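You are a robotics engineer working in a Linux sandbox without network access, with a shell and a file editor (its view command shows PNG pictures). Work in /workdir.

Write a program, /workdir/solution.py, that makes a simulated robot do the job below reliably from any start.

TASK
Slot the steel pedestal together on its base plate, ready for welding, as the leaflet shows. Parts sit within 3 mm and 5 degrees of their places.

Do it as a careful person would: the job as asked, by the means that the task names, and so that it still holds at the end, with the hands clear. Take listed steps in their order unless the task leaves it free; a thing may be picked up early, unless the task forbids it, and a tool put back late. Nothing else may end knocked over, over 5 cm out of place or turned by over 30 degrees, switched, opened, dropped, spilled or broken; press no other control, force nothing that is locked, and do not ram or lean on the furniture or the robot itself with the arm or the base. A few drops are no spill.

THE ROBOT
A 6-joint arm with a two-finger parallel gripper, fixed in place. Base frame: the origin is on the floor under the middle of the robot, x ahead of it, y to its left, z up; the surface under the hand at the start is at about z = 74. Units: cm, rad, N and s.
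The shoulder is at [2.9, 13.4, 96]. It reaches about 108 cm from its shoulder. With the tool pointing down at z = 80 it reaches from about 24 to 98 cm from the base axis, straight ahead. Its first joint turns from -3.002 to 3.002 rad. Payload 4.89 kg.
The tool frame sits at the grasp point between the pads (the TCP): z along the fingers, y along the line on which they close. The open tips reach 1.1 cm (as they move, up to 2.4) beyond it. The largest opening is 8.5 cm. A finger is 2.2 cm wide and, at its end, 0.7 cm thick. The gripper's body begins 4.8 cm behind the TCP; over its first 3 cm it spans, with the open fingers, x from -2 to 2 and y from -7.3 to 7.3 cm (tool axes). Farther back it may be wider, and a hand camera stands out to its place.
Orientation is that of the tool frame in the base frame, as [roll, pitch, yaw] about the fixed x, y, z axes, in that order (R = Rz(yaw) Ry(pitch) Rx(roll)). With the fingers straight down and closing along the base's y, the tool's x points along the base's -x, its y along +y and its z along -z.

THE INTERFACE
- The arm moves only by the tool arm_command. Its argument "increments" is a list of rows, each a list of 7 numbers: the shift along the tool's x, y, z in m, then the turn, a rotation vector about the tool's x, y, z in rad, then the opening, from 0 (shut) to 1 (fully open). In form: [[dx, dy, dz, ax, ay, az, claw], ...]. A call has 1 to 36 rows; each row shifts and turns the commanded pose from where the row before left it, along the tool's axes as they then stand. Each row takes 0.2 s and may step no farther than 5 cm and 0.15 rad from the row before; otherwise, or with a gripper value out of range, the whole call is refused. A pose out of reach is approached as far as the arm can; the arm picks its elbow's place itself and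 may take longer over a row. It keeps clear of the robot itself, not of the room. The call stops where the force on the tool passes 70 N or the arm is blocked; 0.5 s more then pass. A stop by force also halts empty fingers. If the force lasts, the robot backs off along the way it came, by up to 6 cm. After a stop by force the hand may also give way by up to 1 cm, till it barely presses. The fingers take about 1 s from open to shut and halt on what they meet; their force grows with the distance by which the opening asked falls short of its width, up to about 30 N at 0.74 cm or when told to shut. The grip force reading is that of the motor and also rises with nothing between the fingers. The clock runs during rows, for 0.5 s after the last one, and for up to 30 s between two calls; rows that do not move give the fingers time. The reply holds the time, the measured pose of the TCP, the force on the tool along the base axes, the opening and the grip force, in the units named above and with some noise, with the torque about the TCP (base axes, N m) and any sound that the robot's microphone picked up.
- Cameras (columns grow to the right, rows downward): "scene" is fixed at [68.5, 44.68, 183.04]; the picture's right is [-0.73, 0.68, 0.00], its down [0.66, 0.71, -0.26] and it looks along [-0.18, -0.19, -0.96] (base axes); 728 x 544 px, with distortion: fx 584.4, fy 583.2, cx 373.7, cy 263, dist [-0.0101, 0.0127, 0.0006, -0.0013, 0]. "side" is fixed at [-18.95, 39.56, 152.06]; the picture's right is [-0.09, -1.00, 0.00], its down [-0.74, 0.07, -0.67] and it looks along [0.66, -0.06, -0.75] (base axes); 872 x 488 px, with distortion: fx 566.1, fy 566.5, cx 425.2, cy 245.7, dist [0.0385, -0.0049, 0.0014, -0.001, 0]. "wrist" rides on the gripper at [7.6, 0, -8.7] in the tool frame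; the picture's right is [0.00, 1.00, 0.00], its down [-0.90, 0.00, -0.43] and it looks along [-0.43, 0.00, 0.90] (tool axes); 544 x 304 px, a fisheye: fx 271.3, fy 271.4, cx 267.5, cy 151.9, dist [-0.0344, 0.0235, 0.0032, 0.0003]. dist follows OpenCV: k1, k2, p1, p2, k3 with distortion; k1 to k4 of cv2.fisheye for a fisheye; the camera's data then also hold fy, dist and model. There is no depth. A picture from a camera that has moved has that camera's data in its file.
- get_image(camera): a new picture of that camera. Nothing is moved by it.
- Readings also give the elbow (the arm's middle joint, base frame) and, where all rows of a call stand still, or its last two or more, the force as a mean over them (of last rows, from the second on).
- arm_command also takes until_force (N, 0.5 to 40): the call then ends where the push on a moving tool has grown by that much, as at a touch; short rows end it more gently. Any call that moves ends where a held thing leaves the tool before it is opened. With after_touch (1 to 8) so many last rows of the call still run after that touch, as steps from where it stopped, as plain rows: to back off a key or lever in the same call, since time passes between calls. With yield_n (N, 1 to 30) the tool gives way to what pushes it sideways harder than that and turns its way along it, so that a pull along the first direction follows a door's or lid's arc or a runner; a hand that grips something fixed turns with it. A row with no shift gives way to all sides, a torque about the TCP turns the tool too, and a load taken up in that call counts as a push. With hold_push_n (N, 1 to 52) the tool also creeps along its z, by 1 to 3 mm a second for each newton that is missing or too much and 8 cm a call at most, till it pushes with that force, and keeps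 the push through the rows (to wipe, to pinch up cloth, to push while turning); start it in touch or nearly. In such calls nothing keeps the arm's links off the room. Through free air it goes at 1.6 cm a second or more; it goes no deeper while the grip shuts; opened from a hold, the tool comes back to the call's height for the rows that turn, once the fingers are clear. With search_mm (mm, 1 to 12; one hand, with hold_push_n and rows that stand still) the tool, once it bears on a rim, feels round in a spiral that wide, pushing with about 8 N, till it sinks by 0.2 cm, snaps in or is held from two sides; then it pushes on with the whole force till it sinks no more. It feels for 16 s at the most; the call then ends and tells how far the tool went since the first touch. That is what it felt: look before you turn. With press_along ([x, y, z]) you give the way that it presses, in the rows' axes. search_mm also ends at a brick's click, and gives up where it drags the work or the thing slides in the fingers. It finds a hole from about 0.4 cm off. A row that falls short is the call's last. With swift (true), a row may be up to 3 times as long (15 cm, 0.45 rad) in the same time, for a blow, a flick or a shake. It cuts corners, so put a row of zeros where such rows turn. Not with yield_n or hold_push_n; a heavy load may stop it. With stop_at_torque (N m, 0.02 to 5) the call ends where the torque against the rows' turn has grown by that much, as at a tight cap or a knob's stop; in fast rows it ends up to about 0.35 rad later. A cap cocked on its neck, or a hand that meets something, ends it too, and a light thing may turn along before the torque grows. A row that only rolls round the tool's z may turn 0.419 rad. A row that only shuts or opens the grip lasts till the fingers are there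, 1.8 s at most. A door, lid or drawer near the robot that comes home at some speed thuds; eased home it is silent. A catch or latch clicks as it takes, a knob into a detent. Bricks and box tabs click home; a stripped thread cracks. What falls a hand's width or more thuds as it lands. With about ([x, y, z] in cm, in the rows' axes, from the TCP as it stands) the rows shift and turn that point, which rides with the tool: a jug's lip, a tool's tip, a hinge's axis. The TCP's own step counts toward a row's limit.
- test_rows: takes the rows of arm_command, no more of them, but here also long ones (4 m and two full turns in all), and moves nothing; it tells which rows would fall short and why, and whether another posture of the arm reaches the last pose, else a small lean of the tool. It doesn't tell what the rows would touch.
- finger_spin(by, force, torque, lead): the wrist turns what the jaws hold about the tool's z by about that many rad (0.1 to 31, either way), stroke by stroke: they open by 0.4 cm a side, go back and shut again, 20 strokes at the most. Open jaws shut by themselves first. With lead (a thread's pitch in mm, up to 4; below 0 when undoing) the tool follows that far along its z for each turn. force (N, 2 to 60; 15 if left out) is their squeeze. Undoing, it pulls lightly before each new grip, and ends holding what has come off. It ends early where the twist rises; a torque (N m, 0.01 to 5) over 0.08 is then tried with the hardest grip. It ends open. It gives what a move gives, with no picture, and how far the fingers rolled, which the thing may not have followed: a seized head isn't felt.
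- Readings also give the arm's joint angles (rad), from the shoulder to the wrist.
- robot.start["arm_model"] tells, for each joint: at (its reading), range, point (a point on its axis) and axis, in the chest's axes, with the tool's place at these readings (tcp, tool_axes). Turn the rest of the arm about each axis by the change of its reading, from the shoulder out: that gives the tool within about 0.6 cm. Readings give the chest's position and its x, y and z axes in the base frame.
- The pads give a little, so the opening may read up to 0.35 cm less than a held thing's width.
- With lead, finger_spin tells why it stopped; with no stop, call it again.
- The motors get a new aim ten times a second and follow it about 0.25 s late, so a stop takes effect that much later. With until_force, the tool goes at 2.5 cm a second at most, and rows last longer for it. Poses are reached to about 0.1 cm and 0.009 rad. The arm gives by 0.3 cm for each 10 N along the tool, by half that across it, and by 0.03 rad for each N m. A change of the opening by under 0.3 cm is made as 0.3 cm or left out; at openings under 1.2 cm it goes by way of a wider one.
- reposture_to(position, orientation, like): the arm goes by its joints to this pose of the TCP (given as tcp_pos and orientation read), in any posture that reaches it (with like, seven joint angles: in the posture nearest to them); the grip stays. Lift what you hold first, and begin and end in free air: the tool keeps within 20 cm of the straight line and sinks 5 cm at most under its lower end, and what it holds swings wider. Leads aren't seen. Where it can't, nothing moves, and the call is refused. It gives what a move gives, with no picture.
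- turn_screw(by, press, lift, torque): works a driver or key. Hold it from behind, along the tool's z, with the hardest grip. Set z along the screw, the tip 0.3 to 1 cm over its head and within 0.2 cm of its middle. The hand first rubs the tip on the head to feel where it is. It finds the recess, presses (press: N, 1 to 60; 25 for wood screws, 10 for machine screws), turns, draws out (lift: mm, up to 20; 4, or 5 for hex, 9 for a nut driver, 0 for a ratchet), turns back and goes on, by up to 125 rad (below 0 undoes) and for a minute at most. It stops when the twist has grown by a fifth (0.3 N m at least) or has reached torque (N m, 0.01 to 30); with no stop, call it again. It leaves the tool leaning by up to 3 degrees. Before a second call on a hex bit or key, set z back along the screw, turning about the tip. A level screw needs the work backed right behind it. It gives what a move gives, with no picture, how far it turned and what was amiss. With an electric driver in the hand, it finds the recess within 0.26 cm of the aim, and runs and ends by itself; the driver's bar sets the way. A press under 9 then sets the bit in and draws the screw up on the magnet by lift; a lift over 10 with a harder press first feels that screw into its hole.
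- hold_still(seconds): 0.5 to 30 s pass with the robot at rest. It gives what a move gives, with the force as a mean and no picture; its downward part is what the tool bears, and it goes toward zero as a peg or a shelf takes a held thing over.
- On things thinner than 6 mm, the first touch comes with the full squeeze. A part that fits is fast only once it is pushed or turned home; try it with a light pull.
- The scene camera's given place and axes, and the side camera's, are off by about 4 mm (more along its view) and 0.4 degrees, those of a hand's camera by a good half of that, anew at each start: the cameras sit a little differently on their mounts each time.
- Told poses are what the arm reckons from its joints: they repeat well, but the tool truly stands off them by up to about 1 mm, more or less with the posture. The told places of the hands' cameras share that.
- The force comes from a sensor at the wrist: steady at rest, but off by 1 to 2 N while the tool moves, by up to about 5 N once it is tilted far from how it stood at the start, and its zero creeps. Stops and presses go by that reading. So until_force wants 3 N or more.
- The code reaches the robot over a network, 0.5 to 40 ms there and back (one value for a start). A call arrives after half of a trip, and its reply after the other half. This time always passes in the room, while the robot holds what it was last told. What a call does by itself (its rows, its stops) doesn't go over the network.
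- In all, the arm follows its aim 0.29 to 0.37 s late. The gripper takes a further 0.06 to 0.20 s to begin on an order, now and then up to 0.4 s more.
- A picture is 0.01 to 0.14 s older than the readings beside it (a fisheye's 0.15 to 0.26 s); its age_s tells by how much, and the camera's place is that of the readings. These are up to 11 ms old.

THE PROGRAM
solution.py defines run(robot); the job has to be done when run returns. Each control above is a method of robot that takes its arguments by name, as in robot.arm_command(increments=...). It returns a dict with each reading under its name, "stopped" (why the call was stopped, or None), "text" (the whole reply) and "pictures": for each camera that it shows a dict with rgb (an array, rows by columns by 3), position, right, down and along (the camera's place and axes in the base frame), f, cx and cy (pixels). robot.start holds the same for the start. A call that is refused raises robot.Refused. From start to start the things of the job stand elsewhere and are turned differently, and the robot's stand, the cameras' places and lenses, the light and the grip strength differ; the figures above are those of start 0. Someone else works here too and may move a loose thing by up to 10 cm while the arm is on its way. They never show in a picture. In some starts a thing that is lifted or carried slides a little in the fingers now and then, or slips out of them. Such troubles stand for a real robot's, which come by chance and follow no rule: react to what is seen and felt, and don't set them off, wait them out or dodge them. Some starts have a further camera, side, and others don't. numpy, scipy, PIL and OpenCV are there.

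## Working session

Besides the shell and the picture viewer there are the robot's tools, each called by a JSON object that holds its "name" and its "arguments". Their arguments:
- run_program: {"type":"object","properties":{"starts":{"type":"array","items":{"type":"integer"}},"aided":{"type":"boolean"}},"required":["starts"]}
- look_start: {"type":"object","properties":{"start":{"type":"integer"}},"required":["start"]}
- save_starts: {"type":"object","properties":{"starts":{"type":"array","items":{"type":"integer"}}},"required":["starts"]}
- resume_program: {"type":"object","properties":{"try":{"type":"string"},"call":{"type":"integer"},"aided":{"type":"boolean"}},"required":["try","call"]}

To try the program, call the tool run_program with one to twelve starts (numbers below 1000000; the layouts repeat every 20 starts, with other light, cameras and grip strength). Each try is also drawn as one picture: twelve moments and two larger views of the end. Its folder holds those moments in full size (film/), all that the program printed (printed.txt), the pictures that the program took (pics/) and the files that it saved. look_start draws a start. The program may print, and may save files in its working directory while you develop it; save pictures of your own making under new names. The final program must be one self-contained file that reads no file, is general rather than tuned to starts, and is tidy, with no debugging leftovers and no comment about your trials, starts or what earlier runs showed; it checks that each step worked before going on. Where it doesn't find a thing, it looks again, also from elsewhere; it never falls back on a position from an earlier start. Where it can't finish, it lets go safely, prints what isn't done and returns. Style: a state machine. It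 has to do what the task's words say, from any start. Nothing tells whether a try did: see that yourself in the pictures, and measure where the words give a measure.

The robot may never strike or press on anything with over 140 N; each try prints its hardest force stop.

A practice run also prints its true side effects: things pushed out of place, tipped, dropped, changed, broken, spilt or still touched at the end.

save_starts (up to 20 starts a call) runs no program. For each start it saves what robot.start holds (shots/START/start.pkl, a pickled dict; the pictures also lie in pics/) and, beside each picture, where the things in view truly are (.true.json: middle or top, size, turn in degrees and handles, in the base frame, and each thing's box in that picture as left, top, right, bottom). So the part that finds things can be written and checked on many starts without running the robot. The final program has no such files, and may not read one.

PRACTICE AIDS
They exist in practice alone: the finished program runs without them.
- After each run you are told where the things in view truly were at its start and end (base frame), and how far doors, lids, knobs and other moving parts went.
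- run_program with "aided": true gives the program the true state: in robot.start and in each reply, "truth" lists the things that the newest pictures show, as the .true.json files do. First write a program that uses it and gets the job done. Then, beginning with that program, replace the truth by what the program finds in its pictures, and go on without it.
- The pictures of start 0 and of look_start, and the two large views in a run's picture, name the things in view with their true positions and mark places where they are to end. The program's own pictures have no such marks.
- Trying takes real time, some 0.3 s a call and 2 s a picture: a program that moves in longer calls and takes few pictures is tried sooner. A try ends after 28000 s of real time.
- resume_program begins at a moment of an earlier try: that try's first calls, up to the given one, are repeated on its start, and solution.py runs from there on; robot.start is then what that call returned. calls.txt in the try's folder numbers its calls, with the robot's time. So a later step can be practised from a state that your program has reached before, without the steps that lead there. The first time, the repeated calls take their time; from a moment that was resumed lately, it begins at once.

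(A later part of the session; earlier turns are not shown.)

```bash
cd /workdir; cat src/p5_plan.py
```

```text
# ---------------------------------------------------------------- room for the hand

LOAD_FLOOR, TRAVEL, HIGH = 3.2, 15.5, 36.0
ROOM, ELBOW_ROOM, RELEASE_GAP, SHOVE_GAP, APPROACH = 1.0, 7.0, 0.9, 0.3, 4.5
SCOOP_SLOPE, SCOOP_OPENING, SCOOP_DEPTH = np.radians(40), 1.9, 1.1
SPOTS = [(-28, -1.5, RACK_TOP), (-28, 4.5, RACK_TOP), (24.5, -0.5, RACK_TOP), (24.5, 4.5, RACK_TOP),
         (0, -14, 0), (29.5, -11, 2.4)]


def hand_spheres(*openings):
    """Balls (x, y, z, radius) in the tool frame that cover the hand at these openings."""
    side = []
    for opening in openings:
        half, tip = opening / 2, finger_reach(opening)
        side += ([(x, half + 0.35, tip - z, 0.35) for x in (-0.75, 0, 0.75) for z in (0.35, 0.9)]
                 + [(x, half + 0.6, tip - z, 0.6) for x in (-0.5, 0.5) for z in (1.6, 2.4, 3.2)]
                 + [(x, half + 1.9, tip - 5.3, 1.3) for x in (-0.7, 0.7)]
                 + [(0, y, z, 2.0) for y in (1.5, 4.1 + 0.28 * half) for z in (-6.3, -8.5)])
    body = ([(0, 0, z, 4.5) for z in (-10, -14, -18)]
            + [(0, 0, -24, 7.0), (8.2, 0, -10, 2.3), (5, 0, -12, 2.2), (-4.8, 0, -11.5, 3.0)])
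    return np.array(side + [(x, -y, z, radius) for x, y, z, radius in side] + body)


def hand_boxes(hand, opening):
    """What the wrist camera sees of the hand: its links and its fingers."""
    return [(hand @ pose_of(z=-5), np.array([2, 7.3, 3])), (hand, np.array([1.1, opening / 2 + 1.2, 2.4]))]


def part_spheres(kind, pose=np.eye(4)):
    """Balls that cover a part in that pose."""
    axes = [np.linspace(low + 0.2, high - 0.2, int((high - low) / 1.2 + 1.5)) for low, high in zip(kind.low, kind.high)]
    points = carried(pose, list(product(*axes)))
    return np.c_[points, np.full(len(points), 0.2)]


def clearance(poses, spheres, boxes):
    """For each pose, the least gap between the balls that ride on it and the boxes (pose, half sizes)."""
    centres = spheres[:, :3] @ poses[:, :3, :3].transpose(0, 2, 1) + poses[:, None, :3, 3]
    least = np.full(len(poses), np.inf)
    for pose, half in boxes:
        beyond = abs((centres - pose[:3, 3]) @ pose[:3, :3]) - half
        gaps = norm(np.maximum(beyond, 0), axis=-1) + np.minimum(beyond.max(-1), 0) - spheres[:, 3]
        least = np.minimum(least, gaps.min(-1))
    return least


def looking_at(point, heading, distance, lean=0.0):
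    """The hand's pose that has the point in the middle of the wrist picture."""
    return hand_at(*point, heading, lean) @ pose_of(*(-WRIST_VIEW * distance - WRIST_CAMERA))


def raised(part, angle):
    """The pose of a flat plate whose top edge has been raised by that angle, about its bottom edge."""
    hinge = pose_of(0, part.kind.low[1], part.kind.low[2])
    return part.pose @ hinge @ pose_of(roll=-angle) @ inv(hinge)


def scoop_poses(part, grip):
    """The hand with its fingers round a flat plate's top edge, and where it has lifted that edge."""
    pinch = shifted(grip.hand, z=-SCOOP_DEPTH - grip.tips[2, 3])
    under = pose_of(y=-0.2, roll=-SCOOP_SLOPE) @ pose_of(y=SCOOP_OPENING / 2 - 0.12)
    return part.pose @ under @ pinch, raised(part, SCOOP_SLOPE) @ pinch


def ledges(kind, shelves):
    """Flat poses on the shelves (boxes) in which a plate's top edge sticks out over their edge."""
    flat, poses = kind.resting(LYING), []
    flat = shifted(flat, y=-flat[1, 3] - (1.3 if kind is LUG else 1.5))
    for (shelf, half), quarter in product(shelves, range(4)):
        along, across = np.roll(half[:2], quarter)
        play = along - min(kind.high[0] + 0.5, 5.5)
        poses += [shelf @ pose_of(yaw=quarter * QUARTER) @ shifted(flat, offset, -across, half[2])
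                  for offset in np.linspace(-play, play, 7) if play > 0]
    return poses


@dataclass(eq=False)
class Plan:
    grip: Grip
    goal: Part
    means: str = "grasp"     # or "scoop", "shove", "drag"


class Planner:
    """Knows what stands where, and finds grips, places and ways that leave the hand room."""

    def __init__(self, arm):
        self.arm = arm
        self.leaflet = None
        self.base = np.eye(4)
        self.loose = [Part(kind, pose) for kind in ORDER for pose in kind.stores]
        self.empty = [Part(kind, pose) for kind in ORDER for pose in kind.seats]
        self.seated = []

    def move_base(self, base):
        for seat in self.empty + self.seated:
            seat.pose = base @ inv(self.base) @ seat.pose
        self.base = base

    def shelves(self):
        """The racks, and the top plate while it waits on its stand."""
        stand = Part(TOP_PLATE, TOP_PLATE.stores[0])
        return RACK_BOXES[:2] + [part.box for part in self.loose if part.kind is TOP_PLATE and part.sits_at(stand, 1)]

    def fixtures(self):
        return [BENCH_BOX, (self.base @ BASE_BOX[0], BASE_BOX[1]), *RACK_BOXES]

    def obstacles(self, but=None):
        parts = [box for part in self.loose + self.seated if part is not but for box in part.boxes]
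        return self.fixtures() + WALL_BOXES + leaflet_boxes(self.leaflet) + parts

    def known_above(self, level, but=None):
        return leaflet_boxes(self.leaflet) + [part.box for part in self.loose + self.seated
                                              if part is not but and part.middle[2] > level + 0.2]

    def clutter(self, level):
        """The boxes of the known things that would hide or mimic a part resting at that level."""
        racks = [box for rack in RACKS for box in rim_boxes(np.eye(4), *rack, RACK_TOP)]
        return self.known_above(level) + racks + rim_boxes(self.base, *BASE, BASE_TOP)

    def support(self, part):
        """The height of the bench, base plate or shelf under the part's middle."""
        return max((pose[2, 3] + half[2] for pose, half in self.fixtures() + self.shelves()
                    if (abs(carried(inv(pose), part.middle)[:2]) < half[:2]).all() and pose[2, 3] < part.bottom), default=0)

    def is_new(self, part):
        return all(norm(part.middle - other.middle) > (1 if other.kind is part.kind else 0.4)
                   for other in self.loose + self.seated)

    def oddness(self, part):
        """How much less a sighting counts for leaning, or for not resting on what is under it."""
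        return 0.1 * (0.15 < abs(part.pose[2, 1]) < 0.99) + 0.05 * (abs(part.bottom - self.support(part)) > 0.3)

    def rate(self, hands, spheres, part=None):
        """How well these poses suit the hand; minus infinity for those that it can't take."""
        arm, merits = self.arm, np.full(len(hands), -np.inf)
        lean = np.arccos(np.clip(-hands[:, 2, 2], -1, 1))
        which = np.flatnonzero((lean < 1.0) & arm.reaches(hands) & arm.reaches(shifted(hands, z=8)))
        hands = shifted(hands[which], z=0.2)
        room = clearance(hands, spheres, self.obstacles(part))
        ease = np.minimum(room, 2 * clearance(hands, spheres, leaflet_boxes(self.leaflet)) - 2.8).clip(max=0.8)
        merits[which] = np.where(room > 0.12, ease - lean[which] - 0.1 * abs(arm.twist(hands)), -np.inf)
        return merits

    # ---- grips and goals

    def plan(self, part):
        """A grip and a goal for the part: its seat if it can be, else a rest that is nearer to that."""
        kind, others = part.kind, [other.box for other in self.loose if other is not part]
        seats = [seat for seat in self.empty
                 if seat.kind is kind and clearance(seat.pose[None], part_spheres(kind), others)[0] > -0.1]
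        picks, flat = self.picks(part, part), kind not in RINGS and part.rest == LYING and abs(part.pose[2, 1]) > 0.3
        plan = self.pair(part, picks, seats, part)
        if not plan and flat:
            plan = self.scoop(part, seats) or self.pair(part, picks, self.free(part, ledges(kind, self.shelves()), 1.0), part, True)
        elif not plan and part.rest != UPRIGHT:
            plan = self.pair(part, picks, self.spots(part, part.rest - QUARTER), part)
        return plan or self.pair(part, picks, self.spots(part, part.rest), part) or self.shove(part)

    def next_move(self, kind):
        """A part of that kind and its plan; if all are hemmed in, a ring beside them and a plan that sets it aside."""
        parts = [part for part in self.loose if part.kind is kind]
        for part in parts:
            if plan := self.plan(part):
                return part, plan

        def gap(other):
            return clearance(other.pose[None], part_spheres(other.kind), [part.box for part in parts])[0]

        for other in sorted(self.loose, key=gap):
            if other.kind in RINGS and other not in parts and gap(other) < ELBOW_ROOM:
                spots = [spot for spot in self.spots(other, other.rest) if gap(spot) > ELBOW_ROOM]
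                if plan := self.pair(other, self.picks(other, other), spots, other):
                    return other, plan
        return None, None

    def scoop(self, part, seats):
        """A plan to raise a flat plate by its overhanging top edge and take it to one of the seats."""
        grip = part.pose[2, 2] ** 2 < 0.02 and self.scoop_grip(part)
        plan = grip and self.pair(Part(part.kind, raised(part, QUARTER)), [(0, grip)], seats, part)
        return plan and replace(plan, means="scoop")

    def picks(self, part, but):
        """The grips for which there is room on the part, each with its merit."""
        picks, turns = [], part.kind.turns
        for wide in part.kind.grips:
            for grip in (wide, replace(wide, tight=True, cost=wide.cost + 1)):
                merits = self.rate(part.pose @ turns @ grip.hand, hand_spheres(grip.opening, grip.width), but)
                if merits.max() > -np.inf:
                    picks.append((merits.max() - grip.cost, replace(grip, tips=turns[merits.argmax()] @ grip.tips)))
                    break
        return picks

    def free(self, part, poses, margin):
        """The part in those of the poses where it would keep that far from all but what it rests on."""
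        goals, spheres = [Part(part.kind, pose) for pose in poses], part_spheres(part.kind)
        return [goal for goal in goals
                if clearance(shifted(goal.pose[None], z=0.2), spheres, self.obstacles(part))[0] > 0.1
                and clearance(goal.pose[None], spheres, self.known_above(goal.bottom, part))[0] > margin]

    def spots(self, part, rest):
        """Places with room all round where the part could be put down that way."""
        poses = [pose_of(x, y, z, yaw) @ part.kind.resting(rest) for x, y, z in SPOTS
                 for yaw in np.radians((0, -45, 45, -90, 90) if rest == LYING else (0,))
                 if (z <= RACK_TOP or part.kind is TOP_PLATE) and np.hypot(*part.middle[:2] - (x, y)) > 2]
        return self.free(part, poses, margin=2.0)

    def shove(self, part):
        """A plan to push a hemmed-in part, or else to drag it by its top, to where it can be gripped."""
        points, shut = carried(part.pose, part.kind.edges[:, :3]), hand_spheres(0)
        yaw, best = np.arctan2(part.pose[1, 0], part.pose[0, 0]), (-np.inf, None)
        for quarter, skew, distance in product(range(4), (0, -0.4, 0.4, 0.8), (3, 5, 8, 12)):
            track = pose_of(*part.middle[:2], 0, yaw + quarter * QUARTER + skew)
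            shift, goal = distance * track[:3, 0], part.moved(*distance * track[:3, 0])
            way = np.array([shifted(part.pose, *share * shift + (0, 0, 0.3)) for share in np.linspace(0, 1, 9)])
            room = clearance(way, part_spheres(part.kind), self.obstacles(part))
            if room.min() < min(room[0], 0.2) - 0.05 or not on_bench(goal.middle, 6):
                continue
            local = carried(inv(track), points)
            local = local[abs(local[:, 1]) < 1.1]
            rear = local[local[:, 0] < local[:, 0].min() + 0.4].min(0)
            behind = [hand_at(rear[0] - SHOVE_GAP - 1.1, 0, rear[2], turn * QUARTER, lean)
                      for turn, lean in product(range(4), (0, -0.25, 0.25))]
            on_top = [hand_at(x, 0, local[:, 2].max(), turn * QUARTER / 2, lean) @ pose_of(-1.1 * np.sign(lean))
                      for x, turn, lean in product((-0.3, 0.6), range(8), (0, -0.3, 0.3, -0.6, 0.6))]
            tips = track @ np.array(behind + on_top)
            hands = shifted(tips @ pose_of(z=-finger_reach(0)), z=0.3)
            merits = sum(self.rate(shifted(hands, *share * shift), shut, part) for share in (0, 0.5, 1)) / 3
            merits -= np.repeat([0, 1.5, 2.5], [len(behind), len(on_top) // 2, len(on_top) // 2])
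            if merits.max() > -np.inf:
                merit = merits.max() + max((merit for merit, _ in self.picks(goal, part)), default=-np.inf)
                merit -= distance / 20 + abs(skew) + abs(self.support(goal) - self.support(part)) / 2
                if merit > best[0]:
                    means = "shove" if merits.argmax() < len(behind) else "drag"
                    best = merit, Plan(Grip(inv(part.pose) @ tips[merits.argmax()], 0), goal, means)
        return best[1]

    def pair(self, part, picks, goals, but, scoopable=False):
        """The best plan that takes the part with one of the picks (merit, grip) to one of the goals."""
        if not goals:
            return None
        turns, options = part.kind.turns, []
        poses = np.array([goal.pose @ turns for goal in goals]).reshape(-1, 4, 4)
        ways = norm(poses[:, :3, 3] - part.pose[:3, 3], axis=1)
        for merit, grip in picks:
            hands = poses @ grip.hand
            roll = abs(self.arm.twist(hands) - self.arm.twist(part.pose @ grip.hand))
            merits = self.rate(hands, hand_spheres(grip.width + RELEASE_GAP, grip.width), but)
            merits += merit - ways / 200 - 0.15 * roll
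            for goal, row in zip(goals, merits.reshape(len(goals), -1)):
                if row.max() > -np.inf:
                    options.append((row.max(), grip, goal, goal.pose @ turns[row.argmax()]))
        for _, grip, goal, pose in sorted(options, key=lambda option: -option[0]):
            if scoopable and not self.scoop_grip(goal, but):
                continue
            if self.arm.can_visit(part.pose @ grip.hand, pose @ grip.hand):
                goal.pose = pose
                return Plan(grip, goal)
        return None

    def scoop_grip(self, part, but=None):
        """The pinch with which a finger gets under the top edge of this flat plate, or None."""
        for turn in part.kind.turns:
            grip = replace(part.kind.grips[0], tips=turn @ part.kind.grips[0].tips)
            under, lifted = scoop_poses(part, grip)
            hands = np.array([under @ pose_of(z=-4), under, lifted, raised(part, QUARTER) @ grip.hand])
            if self.rate(hands, hand_spheres(SCOOP_OPENING), but or part).min() > -np.inf and self.arm.can_visit(*hands):
                return grip
        return None

    # ---- views and ways

    def viewpoint(self, point, side, distance):
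        """A free pose from which the wrist camera looks at the point, as nearly as wished.

        The side is an angle from the robot's side, or from the back where the pedestal would hide the point.
        """
        hidden = self.seated and abs(point[0]) < 9.5 and 2 < point[1] < 9 and point[2] < 3
        heading = side - QUARTER if hidden else side + QUARTER
        options = list(product((0, -0.3, 0.3, -0.7, 0.7), (0, 0.25, 0.5, 0.75), (0, 4, 9, 15)))
        hands = np.array([looking_at(point, heading + turn, distance + back, lean) for turn, lean, back in options])
        spheres = hand_spheres(FULL_OPENING)
        spheres[:, 3] += 1.5
        merits = self.rate(hands, spheres) - [abs(turn) + back / 12 for turn, _, back in options]
        return hands[merits.argmax()] if merits.max() > -np.inf else None

    def way_out(self, part):
        """The first shift of a part that is picked up: upward, and out from under the seated top plate."""
        spheres, roofs = part_spheres(part.kind), [seat.box for seat in self.seated if seat.kind is TOP_PLATE]

        def room(shift):
            return clearance(np.array([shifted(part.pose, *shift[:2], z) for z in range(2, 7)]), spheres, roofs).min()

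        shifts = [(0, 0, 2), (0, -1.5, 1), (0, 1.5, 1), (-1.5, 0, 1), (1.5, 0, 1)]
        return max(shifts, key=lambda shift: min(room(shift), ROOM))

    def route(self, goal, least, part=None, held=None):
        """Poses that lead up, across and down to a goal. A load is kept low and is led round the pedestal."""
        arm, start = self.arm, self.arm.aim
        spheres, boxes = hand_spheres(arm.opening), self.obstacles(part if held is not None else None)
        if held is not None:
            spheres = np.vstack([spheres, part_spheres(part.kind, held)])
            boxes.append(block(0, 0, 400, 400, LOAD_FLOOR))
        samples = arm.turning(start, goal, np.linspace(0, 1, 9))
        angle = sum(norm(turn_between(a, b)) for a, b in zip(samples, samples[1:]))

        def lack(poses):
            return np.maximum(ROOM - clearance(poses, spheres, boxes), 0.6 * ROOM * ~arm.reaches(poses))

        def over(pose):
            heights = pose[2, 3] + np.arange(0, 20, 0.5)
            costs = 50 * lack(np.array([at_height(pose, z) for z in heights])) + abs(heights - least)
            return heights[costs.argmin()]

        def along(corners, step):
            """Poses along a line of corners (x, y, z, share of the turn)."""
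            points = []
            for a, b in zip(corners, corners[1:]):
                count = int(np.ceil(max(norm((b - a)[:3]) / step, (b - a)[3] * angle / 0.13)))
                points += list(np.linspace(a, b, count + 1)[1:])
            points = np.array(points or corners[-1:])
            poses = arm.turning(start, goal, points[:, 3])
            poses[:, :3, 3] = points[:, :3]
            return poses

        def length(corners):
            return norm(np.diff(corners[:, :3], axis=0), axis=1) @ (corners[1:, 2] + corners[:-1, 2]) ** 2

        (x0, y0, z0), (x1, y1, z1) = start[:3, 3], goal[:3, 3]
        near = max(0.0, 1 - 11 / (np.hypot(x1 - x0, y1 - y0) + 1e-6))
        ways = [[], [(x0 + near * (x1 - x0), y0 + near * (y1 - y0), near)]]
        for lane in (-12, 2, 12):
            ways += [[(x0, lane, 0)], [(x1, lane, 1)], [(x0, lane, 0), (x1, lane, 1)]]
        first, last, routes = over(start), over(goal), []
        for level, way in product(min(first, last) + np.arange(0, 20, 2.0), ways):
            corners = [(x0, y0, z, 0) for z in (z0, first, max(first, level))] + [(x, y, level, s) for x, y, s in way]
            x, y, z, share = corners[-1]
            corners += [(x, y, max(last, z), share)] + [(x1, y1, z, 1) for z in (max(last, level), last, z1)]
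            routes.append(np.array(corners))
        best = (ROOM, None)
        for route in sorted(routes, key=length):
            best = min(best, (lack(along(route[1:-1], 1.5)).max(), route), key=lambda option: option[0])
            if best[0] == 0:
                break
        if best[1] is None:
            raise Trouble("there is no free way")
        return along(best[1], 3.0)
```

```bash
cd /workdir; cat src/p6_job.py
```

```text
# ---------------------------------------------------------------- the job

PROBES = 24
LOW_LEVEL = 0.7
STRETCHES = [(x, y, LOW_LEVEL) for x in (-40, -20, 2, 24, 46) for y in (-13, 5, 21)]
PERCHES = [(0, 0, 6.2), (0, 0, 3.5), (-28, 0, 6.4), (24.5, 2, 5.4), (29.5, -11, 2.9)]    # on top of other parts


@dataclass(eq=False)
class Lead:
    """A place to look at: for a part of one kind, or with no kind for whatever is missing."""
    promise: float
    place: np.ndarray
    kind: Kind = None
    side: float = 0.0


class Job:
    """The state machine: each state does one step, checks it and gives the next state."""

    def __init__(self, robot):
        self.arm = Arm(robot)
        self.world = Planner(self.arm)
        self.overview = [self.arm.picture(data) for data in robot.start["pictures"].values()]
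        self.leads = []
        self.given_up = []
        self.part = self.plan = self.held = self.lead = self.just_found = None
        self.calibrated = False
        self.tries = Counter()

    def run(self):
        state = self.survey
        while state:
            try:
                state = state()
            except Trouble as trouble:
                print("trouble:", trouble)
                state = self.recover
        for name, number in Counter(seat.kind.name for seat in self.world.empty).items():
            print(f"not done: {number} x {name} not seen in place")

    def count(self, what):
        """How often this has been tried before."""
        self.tries[what] += 1
        return self.tries[what] - 1

    # ---- helpers

    def travel(self, goal, least=0.0):
        self.arm.move(*self.world.route(goal, least, self.part, self.held), still=2)

    def view(self, place, sides, distance):
        """Pictures of a place from those of these sides that the arm can get to."""
        self.arm.opening, pictures = FULL_OPENING, []
        for side in sides:
            hand = self.world.viewpoint(place, side, distance)
            if hand is not None:
                self.travel(hand)
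                pictures.append(self.arm.look())
        return pictures

    def holding(self):
        return abs(self.arm.width - self.plan.grip.width) < 0.3

    def check_hold(self):
        if not self.holding():
            raise Trouble("the part is not between the fingers")

    def missing(self, kind):
        return sum(seat.kind is kind for seat in self.world.empty) > sum(part.kind is kind for part in self.world.loose)

    def begin_search(self, near, stretches):
        """Lists the stretches to look over, the nearest first and each from three sides."""
        self.leads = [lead for lead in self.leads if lead.kind]
        self.leads += [Lead(promise - norm(np.subtract(place, near)) / 300, np.array(place), None, side)
                       for place in stretches for promise, side in ((0.65, 0), (0.45, -0.8), (0.3, 0.8))]

    def look_for(self, kind, *places):
        """Starts a search for a part of that kind, with these places first."""
        self.begin_search(places[0], STRETCHES + PERCHES)
        self.leads += [Lead(1.0, np.array(place), kind) for place in places]

    def lose(self, *places):
        """Forgets where the present part is, so that it is looked for."""
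        self.world.loose.remove(self.part)
        self.look_for(self.part.kind, *places)
        self.part = self.held = None

    def find(self, kind, place):
        """Looks closely at a place from three sides; gives a new part of that kind that lies there, or None."""
        world = self.world
        pictures = self.view(place + (0, 0, kind.resting(UPRIGHT)[2, 3] / 3), (-0.9, 0, 0.9), 23)

        def likeliest(place):
            seats = [seat for seat in world.empty if seat.kind is kind and norm((seat.middle - place)[:2]) < 5]
            fits = [fit for fit in identify(pictures, kind, place, world.clutter(place[2]), seats) if world.is_new(fit[0])]
            return max(fits, key=lambda fit: fit[1] - world.oddness(fit[0]), default=[None])[0]

        part = len(pictures) > 1 and likeliest(place)
        if part and norm((part.middle - place)[:2]) > 3:
            part = likeliest(np.array([*part.middle[:2], place[2]])) or part
        if not part:
            return None
        part = part.levelled()
        gap = world.support(part) - part.bottom
        if abs(gap) < 0.3 and abs(part.pose[2, 2] - np.cos(part.rest)) < 1e-6:
            part = part.moved(z=gap)
        return measure(pictures, part, ON_THE_LEVEL)[0]

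    def check(self, seat, picture):
        """Sees whether a part is in its seat; if it is not seen there, it is looked for."""
        world = self.world
        if not confirm(picture, seat):
            world.seated.remove(seat)
            world.empty = sorted(world.empty + [seat], key=lambda seat: ORDER.index(seat.kind))
            self.look_for(seat.kind, seat.foot)

    def follow_base(self, picture):
        """Measures the base plate, which lies loose, past the hand and the parts; tells whether it was seen."""
        arm, world = self.arm, self.world
        parts = world.loose + world.seated + [Part(self.part.kind, arm.pose @ self.held)]
        hidden = picture.covered(hand_boxes(arm.pose, arm.width) + [part.box for part in parts])

        def fit(base):
            top = shifted(base, z=BASE_TOP)
            outline = BASE_OUTLINE[picture.sample(hidden, carried(top, [BASE_OUTLINE[:, :3]]), 1)[0] == 0]
            numbers, share = fit_edges(lambda numbers: [(picture, placed(top @ pose_of(*numbers), outline))],
                                       np.zeros(4), (0.5, 0.5, 0, 0.05), dull_steel, (5, 3, 2, 1.5))
            return base @ pose_of(*numbers), share

        base, share = fit(world.base)
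        if share < 0.75:
            centred = shifted(world.base, *-world.base[:3, 3])
            rim = placed(shifted(centred, z=BASE_TOP), BASE_RIM)
            shifts = match_outline(picture, not_bench, rim, world.base[:3, 3], 11, np.pi)
            base, share = max((fit(shift @ centred) for _, shift in shifts), key=lambda fit: fit[1], default=(base, 0))
        seat = carried(inv(world.base), self.plan.goal.middle)
        if share >= 0.75 and norm(carried(base, seat) - self.plan.goal.middle) > 0.08:
            world.move_base(base)
        return share >= 0.75

    def overlook_base(self):
        """Measures the base plate from where all of it shows; tells whether it had moved."""
        before = self.plan.goal.middle
        self.travel(hand_at(0, -3, 20, QUARTER))
        return self.follow_base(self.arm.look()) and norm(self.plan.goal.middle - before) > 0.1

    def touch_down(self, hand, bottom):
        """Goes across to a pose and feels down from there; gives the height of the touch, or None."""
        arm = self.arm
        free = arm.force
        arm.move(at_height(arm.aim, hand[2, 3]), hand, step=0.8, still=1)
        if norm((arm.force - free)[:2]) < 3:
            arm.settle(hand)
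        self.check_hold()
        touched = arm.feel(at_height(arm.aim, bottom), 5, step=0.2)
        self.check_hold()
        return arm.pose[2, 3] if touched else None

    def feel_home(self, hand, depth, rim):
        """Tries the likeliest places round the hand's till the part sinks that far below the rim."""
        arm, bottom, top = self.arm, hand[2, 3] - 0.6, rim + 0.4
        span = np.linspace(-0.45, 0.45, 31)
        offsets = grid(span, span, 0).reshape(-1, 3)
        odds = prior = np.exp(-norm(offsets, axis=1) / 0.12)
        for _ in range(PROBES):
            height = self.touch_down(at_height(shifted(hand, *offsets[odds.argmax()]), top), bottom)
            if height is None:
                break
            caught = rim - depth + 0.2 < height < rim - 0.08
            if caught:
                arm.feel(at_height(arm.aim, bottom), 14, step=0.2)
                height = arm.pose[2, 3]
            if height < rim - depth + 0.2:
                return True
            gaps = norm(offsets[:, :2] - (arm.pose - hand)[:2, 3], axis=1)
            odds = odds * np.interp(gaps, (0.04, 0.09, 0.17, 0.3), (0.05, 1, 1, 0.3) if caught else (0.03, 0.2, 1, 1))
            if height > rim + 0.25:
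                odds, rim = prior, height
            top = max(rim + 0.4, height + depth + 0.3)
        return False

    # ---- states

    def survey(self):
        """Finds the fixture and the leaflet; looks from further places while it doesn't."""
        arm, attempt = self.arm, self.count("survey")
        if attempt > 4:
            return self.finish
        arm.move(at_height(arm.aim, HIGH))
        if attempt:
            bearing = (0.7, 0.0, 1.4, -0.7)[attempt - 1]
            lookout = pose_of(yaw=bearing) @ hand_at(45, 0, BENCH_HEIGHT + HIGH + 5, 0)
            arm.move(*arm.turning(arm.aim, inv(arm.frame) @ lookout, [0.33, 0.67, 1]), still=2)
            self.overview += [arm.look(camera) for camera in ("wrist", *arm.fixed_cameras)]
        fixture, score = find_fixture([picture.posed(pose_of(z=-BENCH_HEIGHT) @ arm.frame @ picture.pose)
                                       for picture in self.overview])
        if score < 0.6:
            return self.survey
        self.rebase(inv(arm.frame) @ pose_of(z=BENCH_HEIGHT) @ fixture)
        arm.move(*arm.turning(arm.aim, hand_at(0, -8, HIGH, QUARTER, 0.2), [0.33, 0.67, 1]), still=2)
        self.overview += [arm.look(camera) for camera in ("wrist", *arm.fixed_cameras)]
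        self.world.leaflet, score = find_leaflet(self.overview)
        return self.calibrate if score > 0.15 else self.survey

    def rebase(self, change):
        self.arm.rebase(change)
        self.overview = [picture.posed(inv(change) @ picture.pose) for picture in self.overview]
        if self.world.leaflet is not None:
            self.world.leaflet = inv(change) @ self.world.leaflet

    def calibrate(self):
        """Measures the base plate and how the wrist camera sits, from several sides and a touch."""
        arm, middle = self.arm, (0, 0, BASE_TOP)
        arm.mount, arm.opening = np.eye(4), FULL_OPENING
        pictures = []

        def take(heading, distance, aside=0.0):
            self.travel(shifted(looking_at(middle, np.radians(heading), distance), x=aside))
            pictures.append(arm.look())

        def views(numbers, outline=BASE_OUTLINE):
            plate_edges = placed(pose_of(*numbers[:4]), outline)
            return [(picture.posed(picture.pose @ pose_of(*numbers[4:])), plate_edges) for picture in pictures]

        take(90, 28)
        spread = [3, 3, 0.3, 0.1] + [0] * 6
        numbers, _ = fit_edges(lambda numbers: views(numbers, BASE_RIM), [*middle] + [0] * 7, spread, not_bench, (24, 12, 6))
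        numbers, share = fit_edges(views, numbers, spread, dull_steel, (5, 3, 2))
        if share < 0.5:
            return self.survey
        middle = (*numbers[:2], BASE_TOP)
        for side in ((0, 25), (0, 19), (90, 21, -13), (90, 21, 13), (170, 25), (170, 19), (90, 18)):
            take(*side)
        arm.find_bias()
        arm.grip(0)
        reach = finger_reach(0)
        tips_down = hand_at(*middle[:2], BASE_TOP + reach, QUARTER)
        arm.move(shifted(tips_down, z=1.5))
        if not arm.feel(shifted(tips_down, z=-1.5), 4, step=0.1):
            return self.survey
        numbers[2] = arm.pose[2, 3] - reach
        arm.move(shifted(arm.aim, z=3))
        spread = [3, 3, 0, 0.1, 1, 1, 1, 0.02, 0.02, 0.02]
        numbers, share = fit_edges(views, numbers, spread, dull_steel, (8, 5, 3, 2, 1.5))
        if share < 0.6:
            return self.survey
        arm.mount = pose_of(*numbers[4:])
        self.rebase(pose_of(*numbers[:4]) @ pose_of(z=-BASE_TOP))
        self.calibrated = True
        self.begin_search((*RACKS[1][:2], 0), STRETCHES)
        return self.choose

    def choose(self):
        """Looks for what is missing; then takes the next part in the leaflet's order."""
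        world = self.world
        kinds = [seat.kind for seat in world.empty if seat.kind not in self.given_up]
        if not kinds:
            return self.review if self.count("review") < 1 else self.finish
        wanted = [kind for kind in kinds if self.missing(kind)]
        self.leads = [lead for lead in self.leads if lead.kind in wanted or wanted and not lead.kind]
        if self.leads:
            self.lead = max(self.leads, key=lambda lead: lead.promise)
            self.leads.remove(self.lead)
            return self.examine if self.lead.kind else self.scan
        kind = kinds[0]
        if self.count(kind) < 8 + 4 * len(kind.seats):
            self.part, self.plan = world.next_move(kind)
            if self.plan:
                return self.approach
        self.given_up.append(kind)
        return self.choose if ORDER.index(kind) > ORDER.index(TOP_PLATE) else self.finish

    def scan(self):
        """Looks over a stretch of the bench and notes what resembles a missing part."""
        place = self.lead.place
        for picture, kind in product(self.view(place, [self.lead.side], 29), filter(self.missing, ORDER)):
            noted = []
            poses = map(kind.resting, kind.rests)
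            for score, part in sightings(picture, kind, poses, place, 13, self.world.clutter(place[2])):
                spot = np.array([*part.middle[:2], place[2]])
                if score > 0.33 and on_bench(spot, 1) and all(norm(spot - lead.place) > 2.5 for lead in noted):
                    noted.append(Lead(score, spot, kind))
            self.leads += noted[:4]
        return self.choose

    def examine(self):
        """Follows up a lead."""
        kind, place = self.lead.kind, self.lead.place
        self.leads = [lead for lead in self.leads if lead.kind is not kind or norm(lead.place - place) > 1.2]
        part = self.just_found = self.find(kind, place)
        seat = part and next((seat for seat in self.world.empty if seat.kind is kind and part.sits_at(seat, 0.3)), None)
        if seat:
            self.world.empty.remove(seat)
            self.world.seated.append(seat)
        elif part:
            self.world.loose.insert(0, part)
        return self.choose

    def approach(self):
        """Comes to the part and measures it afresh, since it may have been moved."""
        arm, part, grip = self.arm, self.part, self.plan.grip
        hand = part.pose @ grip.hand
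        step, arm.opening, hand = {"grasp": (self.grasp, grip.opening, hand),
                                   "scoop": (self.scoop, SCOOP_OPENING, scoop_poses(part, grip)[0]),
                                   "shove": (self.shove, 0, hand), "drag": (self.shove, 0, hand)}[self.plan.means]
        trusted, self.just_found = part is self.just_found, None
        self.travel(hand @ pose_of(z=-APPROACH), TRAVEL)
        found = confirm(arm.look(), part)
        if not found and not trusted:
            self.lose(part.foot)
            return self.choose
        if found and part.rest == UPRIGHT:
            part.pose = found.pose
        return step

    def shove(self):
        """Sets the fingertips down behind the part, or on it, and takes it along into the open."""
        arm, part, goal = self.arm, self.part, self.plan.goal
        hand, shift = part.pose @ self.plan.grip.hand, goal.middle - part.middle
        arm.move(hand @ pose_of(z=-1.5), step=1.0)
        if arm.feel(shifted(hand, z=-0.4), 4, step=0.15) and arm.pose[2, 3] > hand[2, 3] + 0.6:
            raise Trouble("the fingers met something")
        arm.aim = arm.pose
        arm.send([shifted(arm.aim, z=-0.15 if self.plan.means == "drag" else 0.1)], 1.0, still=1)
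        arm.feel(shifted(arm.aim, *shift * (1 + 2 * SHOVE_GAP / norm(shift))), 6, step=0.4)
        self.lose(goal.foot, part.foot)
        arm.move(shifted(arm.aim, *-0.5 * shift / norm(shift)) @ pose_of(z=-4), step=1.0)
        return self.choose

    def scoop(self):
        """Pinches a flat plate's overhanging top edge and swings the plate upright."""
        arm, part, grip = self.arm, self.part, self.plan.grip
        under, lifted = scoop_poses(part, grip)
        arm.move(under @ pose_of(z=-2), step=0.8, still=1)
        arm.settle(under @ pose_of(z=-2), height=0.05)
        arm.feel(under, 5, step=0.3)
        if norm((arm.pose - under)[:3, 3]) > 0.5:
            raise Trouble("the finger did not get under the plate")
        arm.grip(0)
        arm.move(shifted(lifted, z=0.2), step=0.3, still=1)
        arm.grip(0)
        self.check_hold()
        held = inv(lifted) @ raised(part, SCOOP_SLOPE)
        swing = [shifted(raised(part, angle) @ inv(held), z=0.6) for angle in np.linspace(SCOOP_SLOPE, QUARTER, 12)]
        arm.move(*swing, still=1)
        if not arm.feel(shifted(arm.aim, z=-2), 4, step=0.15):
            raise Trouble("the plate did not come to stand")
        part.pose = raised(part, QUARTER)
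        arm.grip(grip.width + RELEASE_GAP)
        return self.grasp

    def grasp(self):
        """Goes in along the fingers, closes them and lifts the part clear."""
        arm, grip = self.arm, self.plan.grip
        hand = self.part.pose @ grip.hand
        start = hand @ pose_of(z=(inv(hand) @ arm.pose)[2, 3] + 0.3)
        arm.move(start, still=1)
        arm.settle(start)
        growth = finger_reach(grip.width) - finger_reach(arm.opening)
        if grip.shallow:
            arm.move(hand @ pose_of(z=-0.8), step=0.6)
        touched = arm.feel(hand @ pose_of(z=(growth + 0.3) * grip.shallow), 5, step=0.1 if grip.shallow else 0.5)
        if (inv(hand) @ arm.pose)[2, 3] < -0.5:
            raise Trouble("the fingers met something")
        if touched or grip.shallow:
            clear = arm.pose @ pose_of(z=-growth - 0.07)
            arm.move(clear, still=1)
            arm.settle(clear, height=0.05)
        arm.grip(0)
        self.check_hold()
        x, _, z = (inv(arm.pose) @ hand)[:3, 3]
        self.held = pose_of(x, 0, z) @ inv(grip.hand)
        arm.move(shifted(arm.aim, *self.world.way_out(self.part)), step=0.5)
        return self.carry

    def carry(self):
        """Takes the part to just over its goal."""
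        arm, world, goal = self.arm, self.world, self.plan.goal
        self.check_hold()
        if goal not in world.empty:
            self.travel(shifted(goal.pose @ inv(self.held), z=3.2))
            return self.set_down
        entry = 5.1 if goal.kind is END_PLATE else goal.kind.depth
        self.travel(shifted(goal.pose @ inv(self.held), z=entry + 3.2))
        before, picture = goal.middle, arm.look()
        if not self.follow_base(picture) and self.count(self.plan) < 1:
            self.overlook_base()
            return self.carry
        if norm(goal.middle - before) > 1:
            return self.carry
        if goal.kind is TOP_PLATE:
            found, share = measure([picture], Part(TOP_PLATE, arm.pose @ self.held), (0.3, 0.3, 0.3, 0.01, 0.05, 0.05))
            if share > 0.6:
                self.held = inv(arm.pose) @ found.pose
        return self.insert

    def insert(self):
        """Touches down beside the opening, which shows how the part has slid, and then feels it home."""
        arm, seat = self.arm, self.plan.goal
        hand, hover, depth = seat.pose @ inv(self.held), arm.aim[2, 3], seat.kind.depth
        outward, (along, across) = (seat.pose - self.world.base)[:3, 3] * (1, 1, 0), seat.pose[:3, :2].T
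        aside = outward / norm(outward) if seat.kind in RINGS else along + across * np.copysign(1, across @ outward)
        rim = self.touch_down(at_height(shifted(hand, *0.6 * aside), hover), hand[2, 3] + depth - 0.6)
        if rim is not None and self.feel_home(hand, depth, rim):
            return self.release
        arm.move(at_height(arm.aim, hover + 2), step=0.8)
        return self.carry if self.overlook_base() and self.count(self.plan) < 3 else self.put_aside

    def put_aside(self):
        """Finds a place to put the held part down, so that it can be gripped anew."""
        part = Part(self.part.kind, self.arm.pose @ self.held)
        self.plan = self.world.pair(part, [(0, self.plan.grip)], self.world.spots(self.part, part.rest), self.part)
        return self.carry if self.plan else self.finish

    def set_down(self):
        self.arm.feel(shifted(self.plan.goal.pose @ inv(self.held), z=-0.8), 4, step=0.15)
        return self.release

    def release(self):
        arm, world, goal = self.arm, self.world, self.plan.goal
        arm.grip(self.plan.grip.width + RELEASE_GAP)
        if goal in world.empty:
            world.loose.remove(self.part)
            world.empty.remove(goal)
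            world.seated.append(goal)
            self.part = self.held = None
        else:
            self.lose(goal.foot)
        arm.move(arm.aim @ pose_of(z=-4), step=1.0)
        return self.inspect if goal in world.seated else self.choose

    def inspect(self):
        """Checks that the part has stayed in its seat."""
        self.arm.move(shifted(self.arm.aim, z=4), still=2)
        self.check(self.plan.goal, self.arm.look())
        return self.choose

    def review(self):
        """Checks once more the parts that a knock could have unseated."""
        for seat in [seat for seat in self.world.seated if seat.kind in (LUG, *RINGS)]:
            for picture in self.view(seat.middle, [0], 20):
                self.check(seat, picture)
        return self.choose

    def recover(self):
        """Gets clear after a trouble. A part that is still held goes on; any other is looked for anew."""
        arm = self.arm
        if self.count("recover") > 25:
            return self.finish
        if self.held is not None and self.holding():
            arm.move(shifted(arm.aim, z=6), step=1.0)
            return self.carry if self.count(self.part) < 2 else self.put_aside
        if self.part in self.world.loose:
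            self.lose((*arm.pose[:2, 3], LOW_LEVEL), self.part.foot)
        arm.grip(min(FULL_OPENING, max(arm.width + RELEASE_GAP, arm.opening)))
        arm.send([arm.aim @ pose_of(z=-4)], 1.0)
        arm.aim = arm.pose
        return self.choose if self.calibrated else self.survey

    def finish(self):
        """Puts down what is still held and takes the hand clear."""
        arm = self.arm
        if self.held is not None:
            arm.send([at_height(arm.aim, 2.5)], 0.3, until_force=4)
            arm.grip(min(FULL_OPENING, arm.width + RELEASE_GAP))
        arm.send([at_height(arm.aim, max(arm.aim[2, 3], 22))], 2.0)
        return None


def run(robot):
    Job(robot).run()
```

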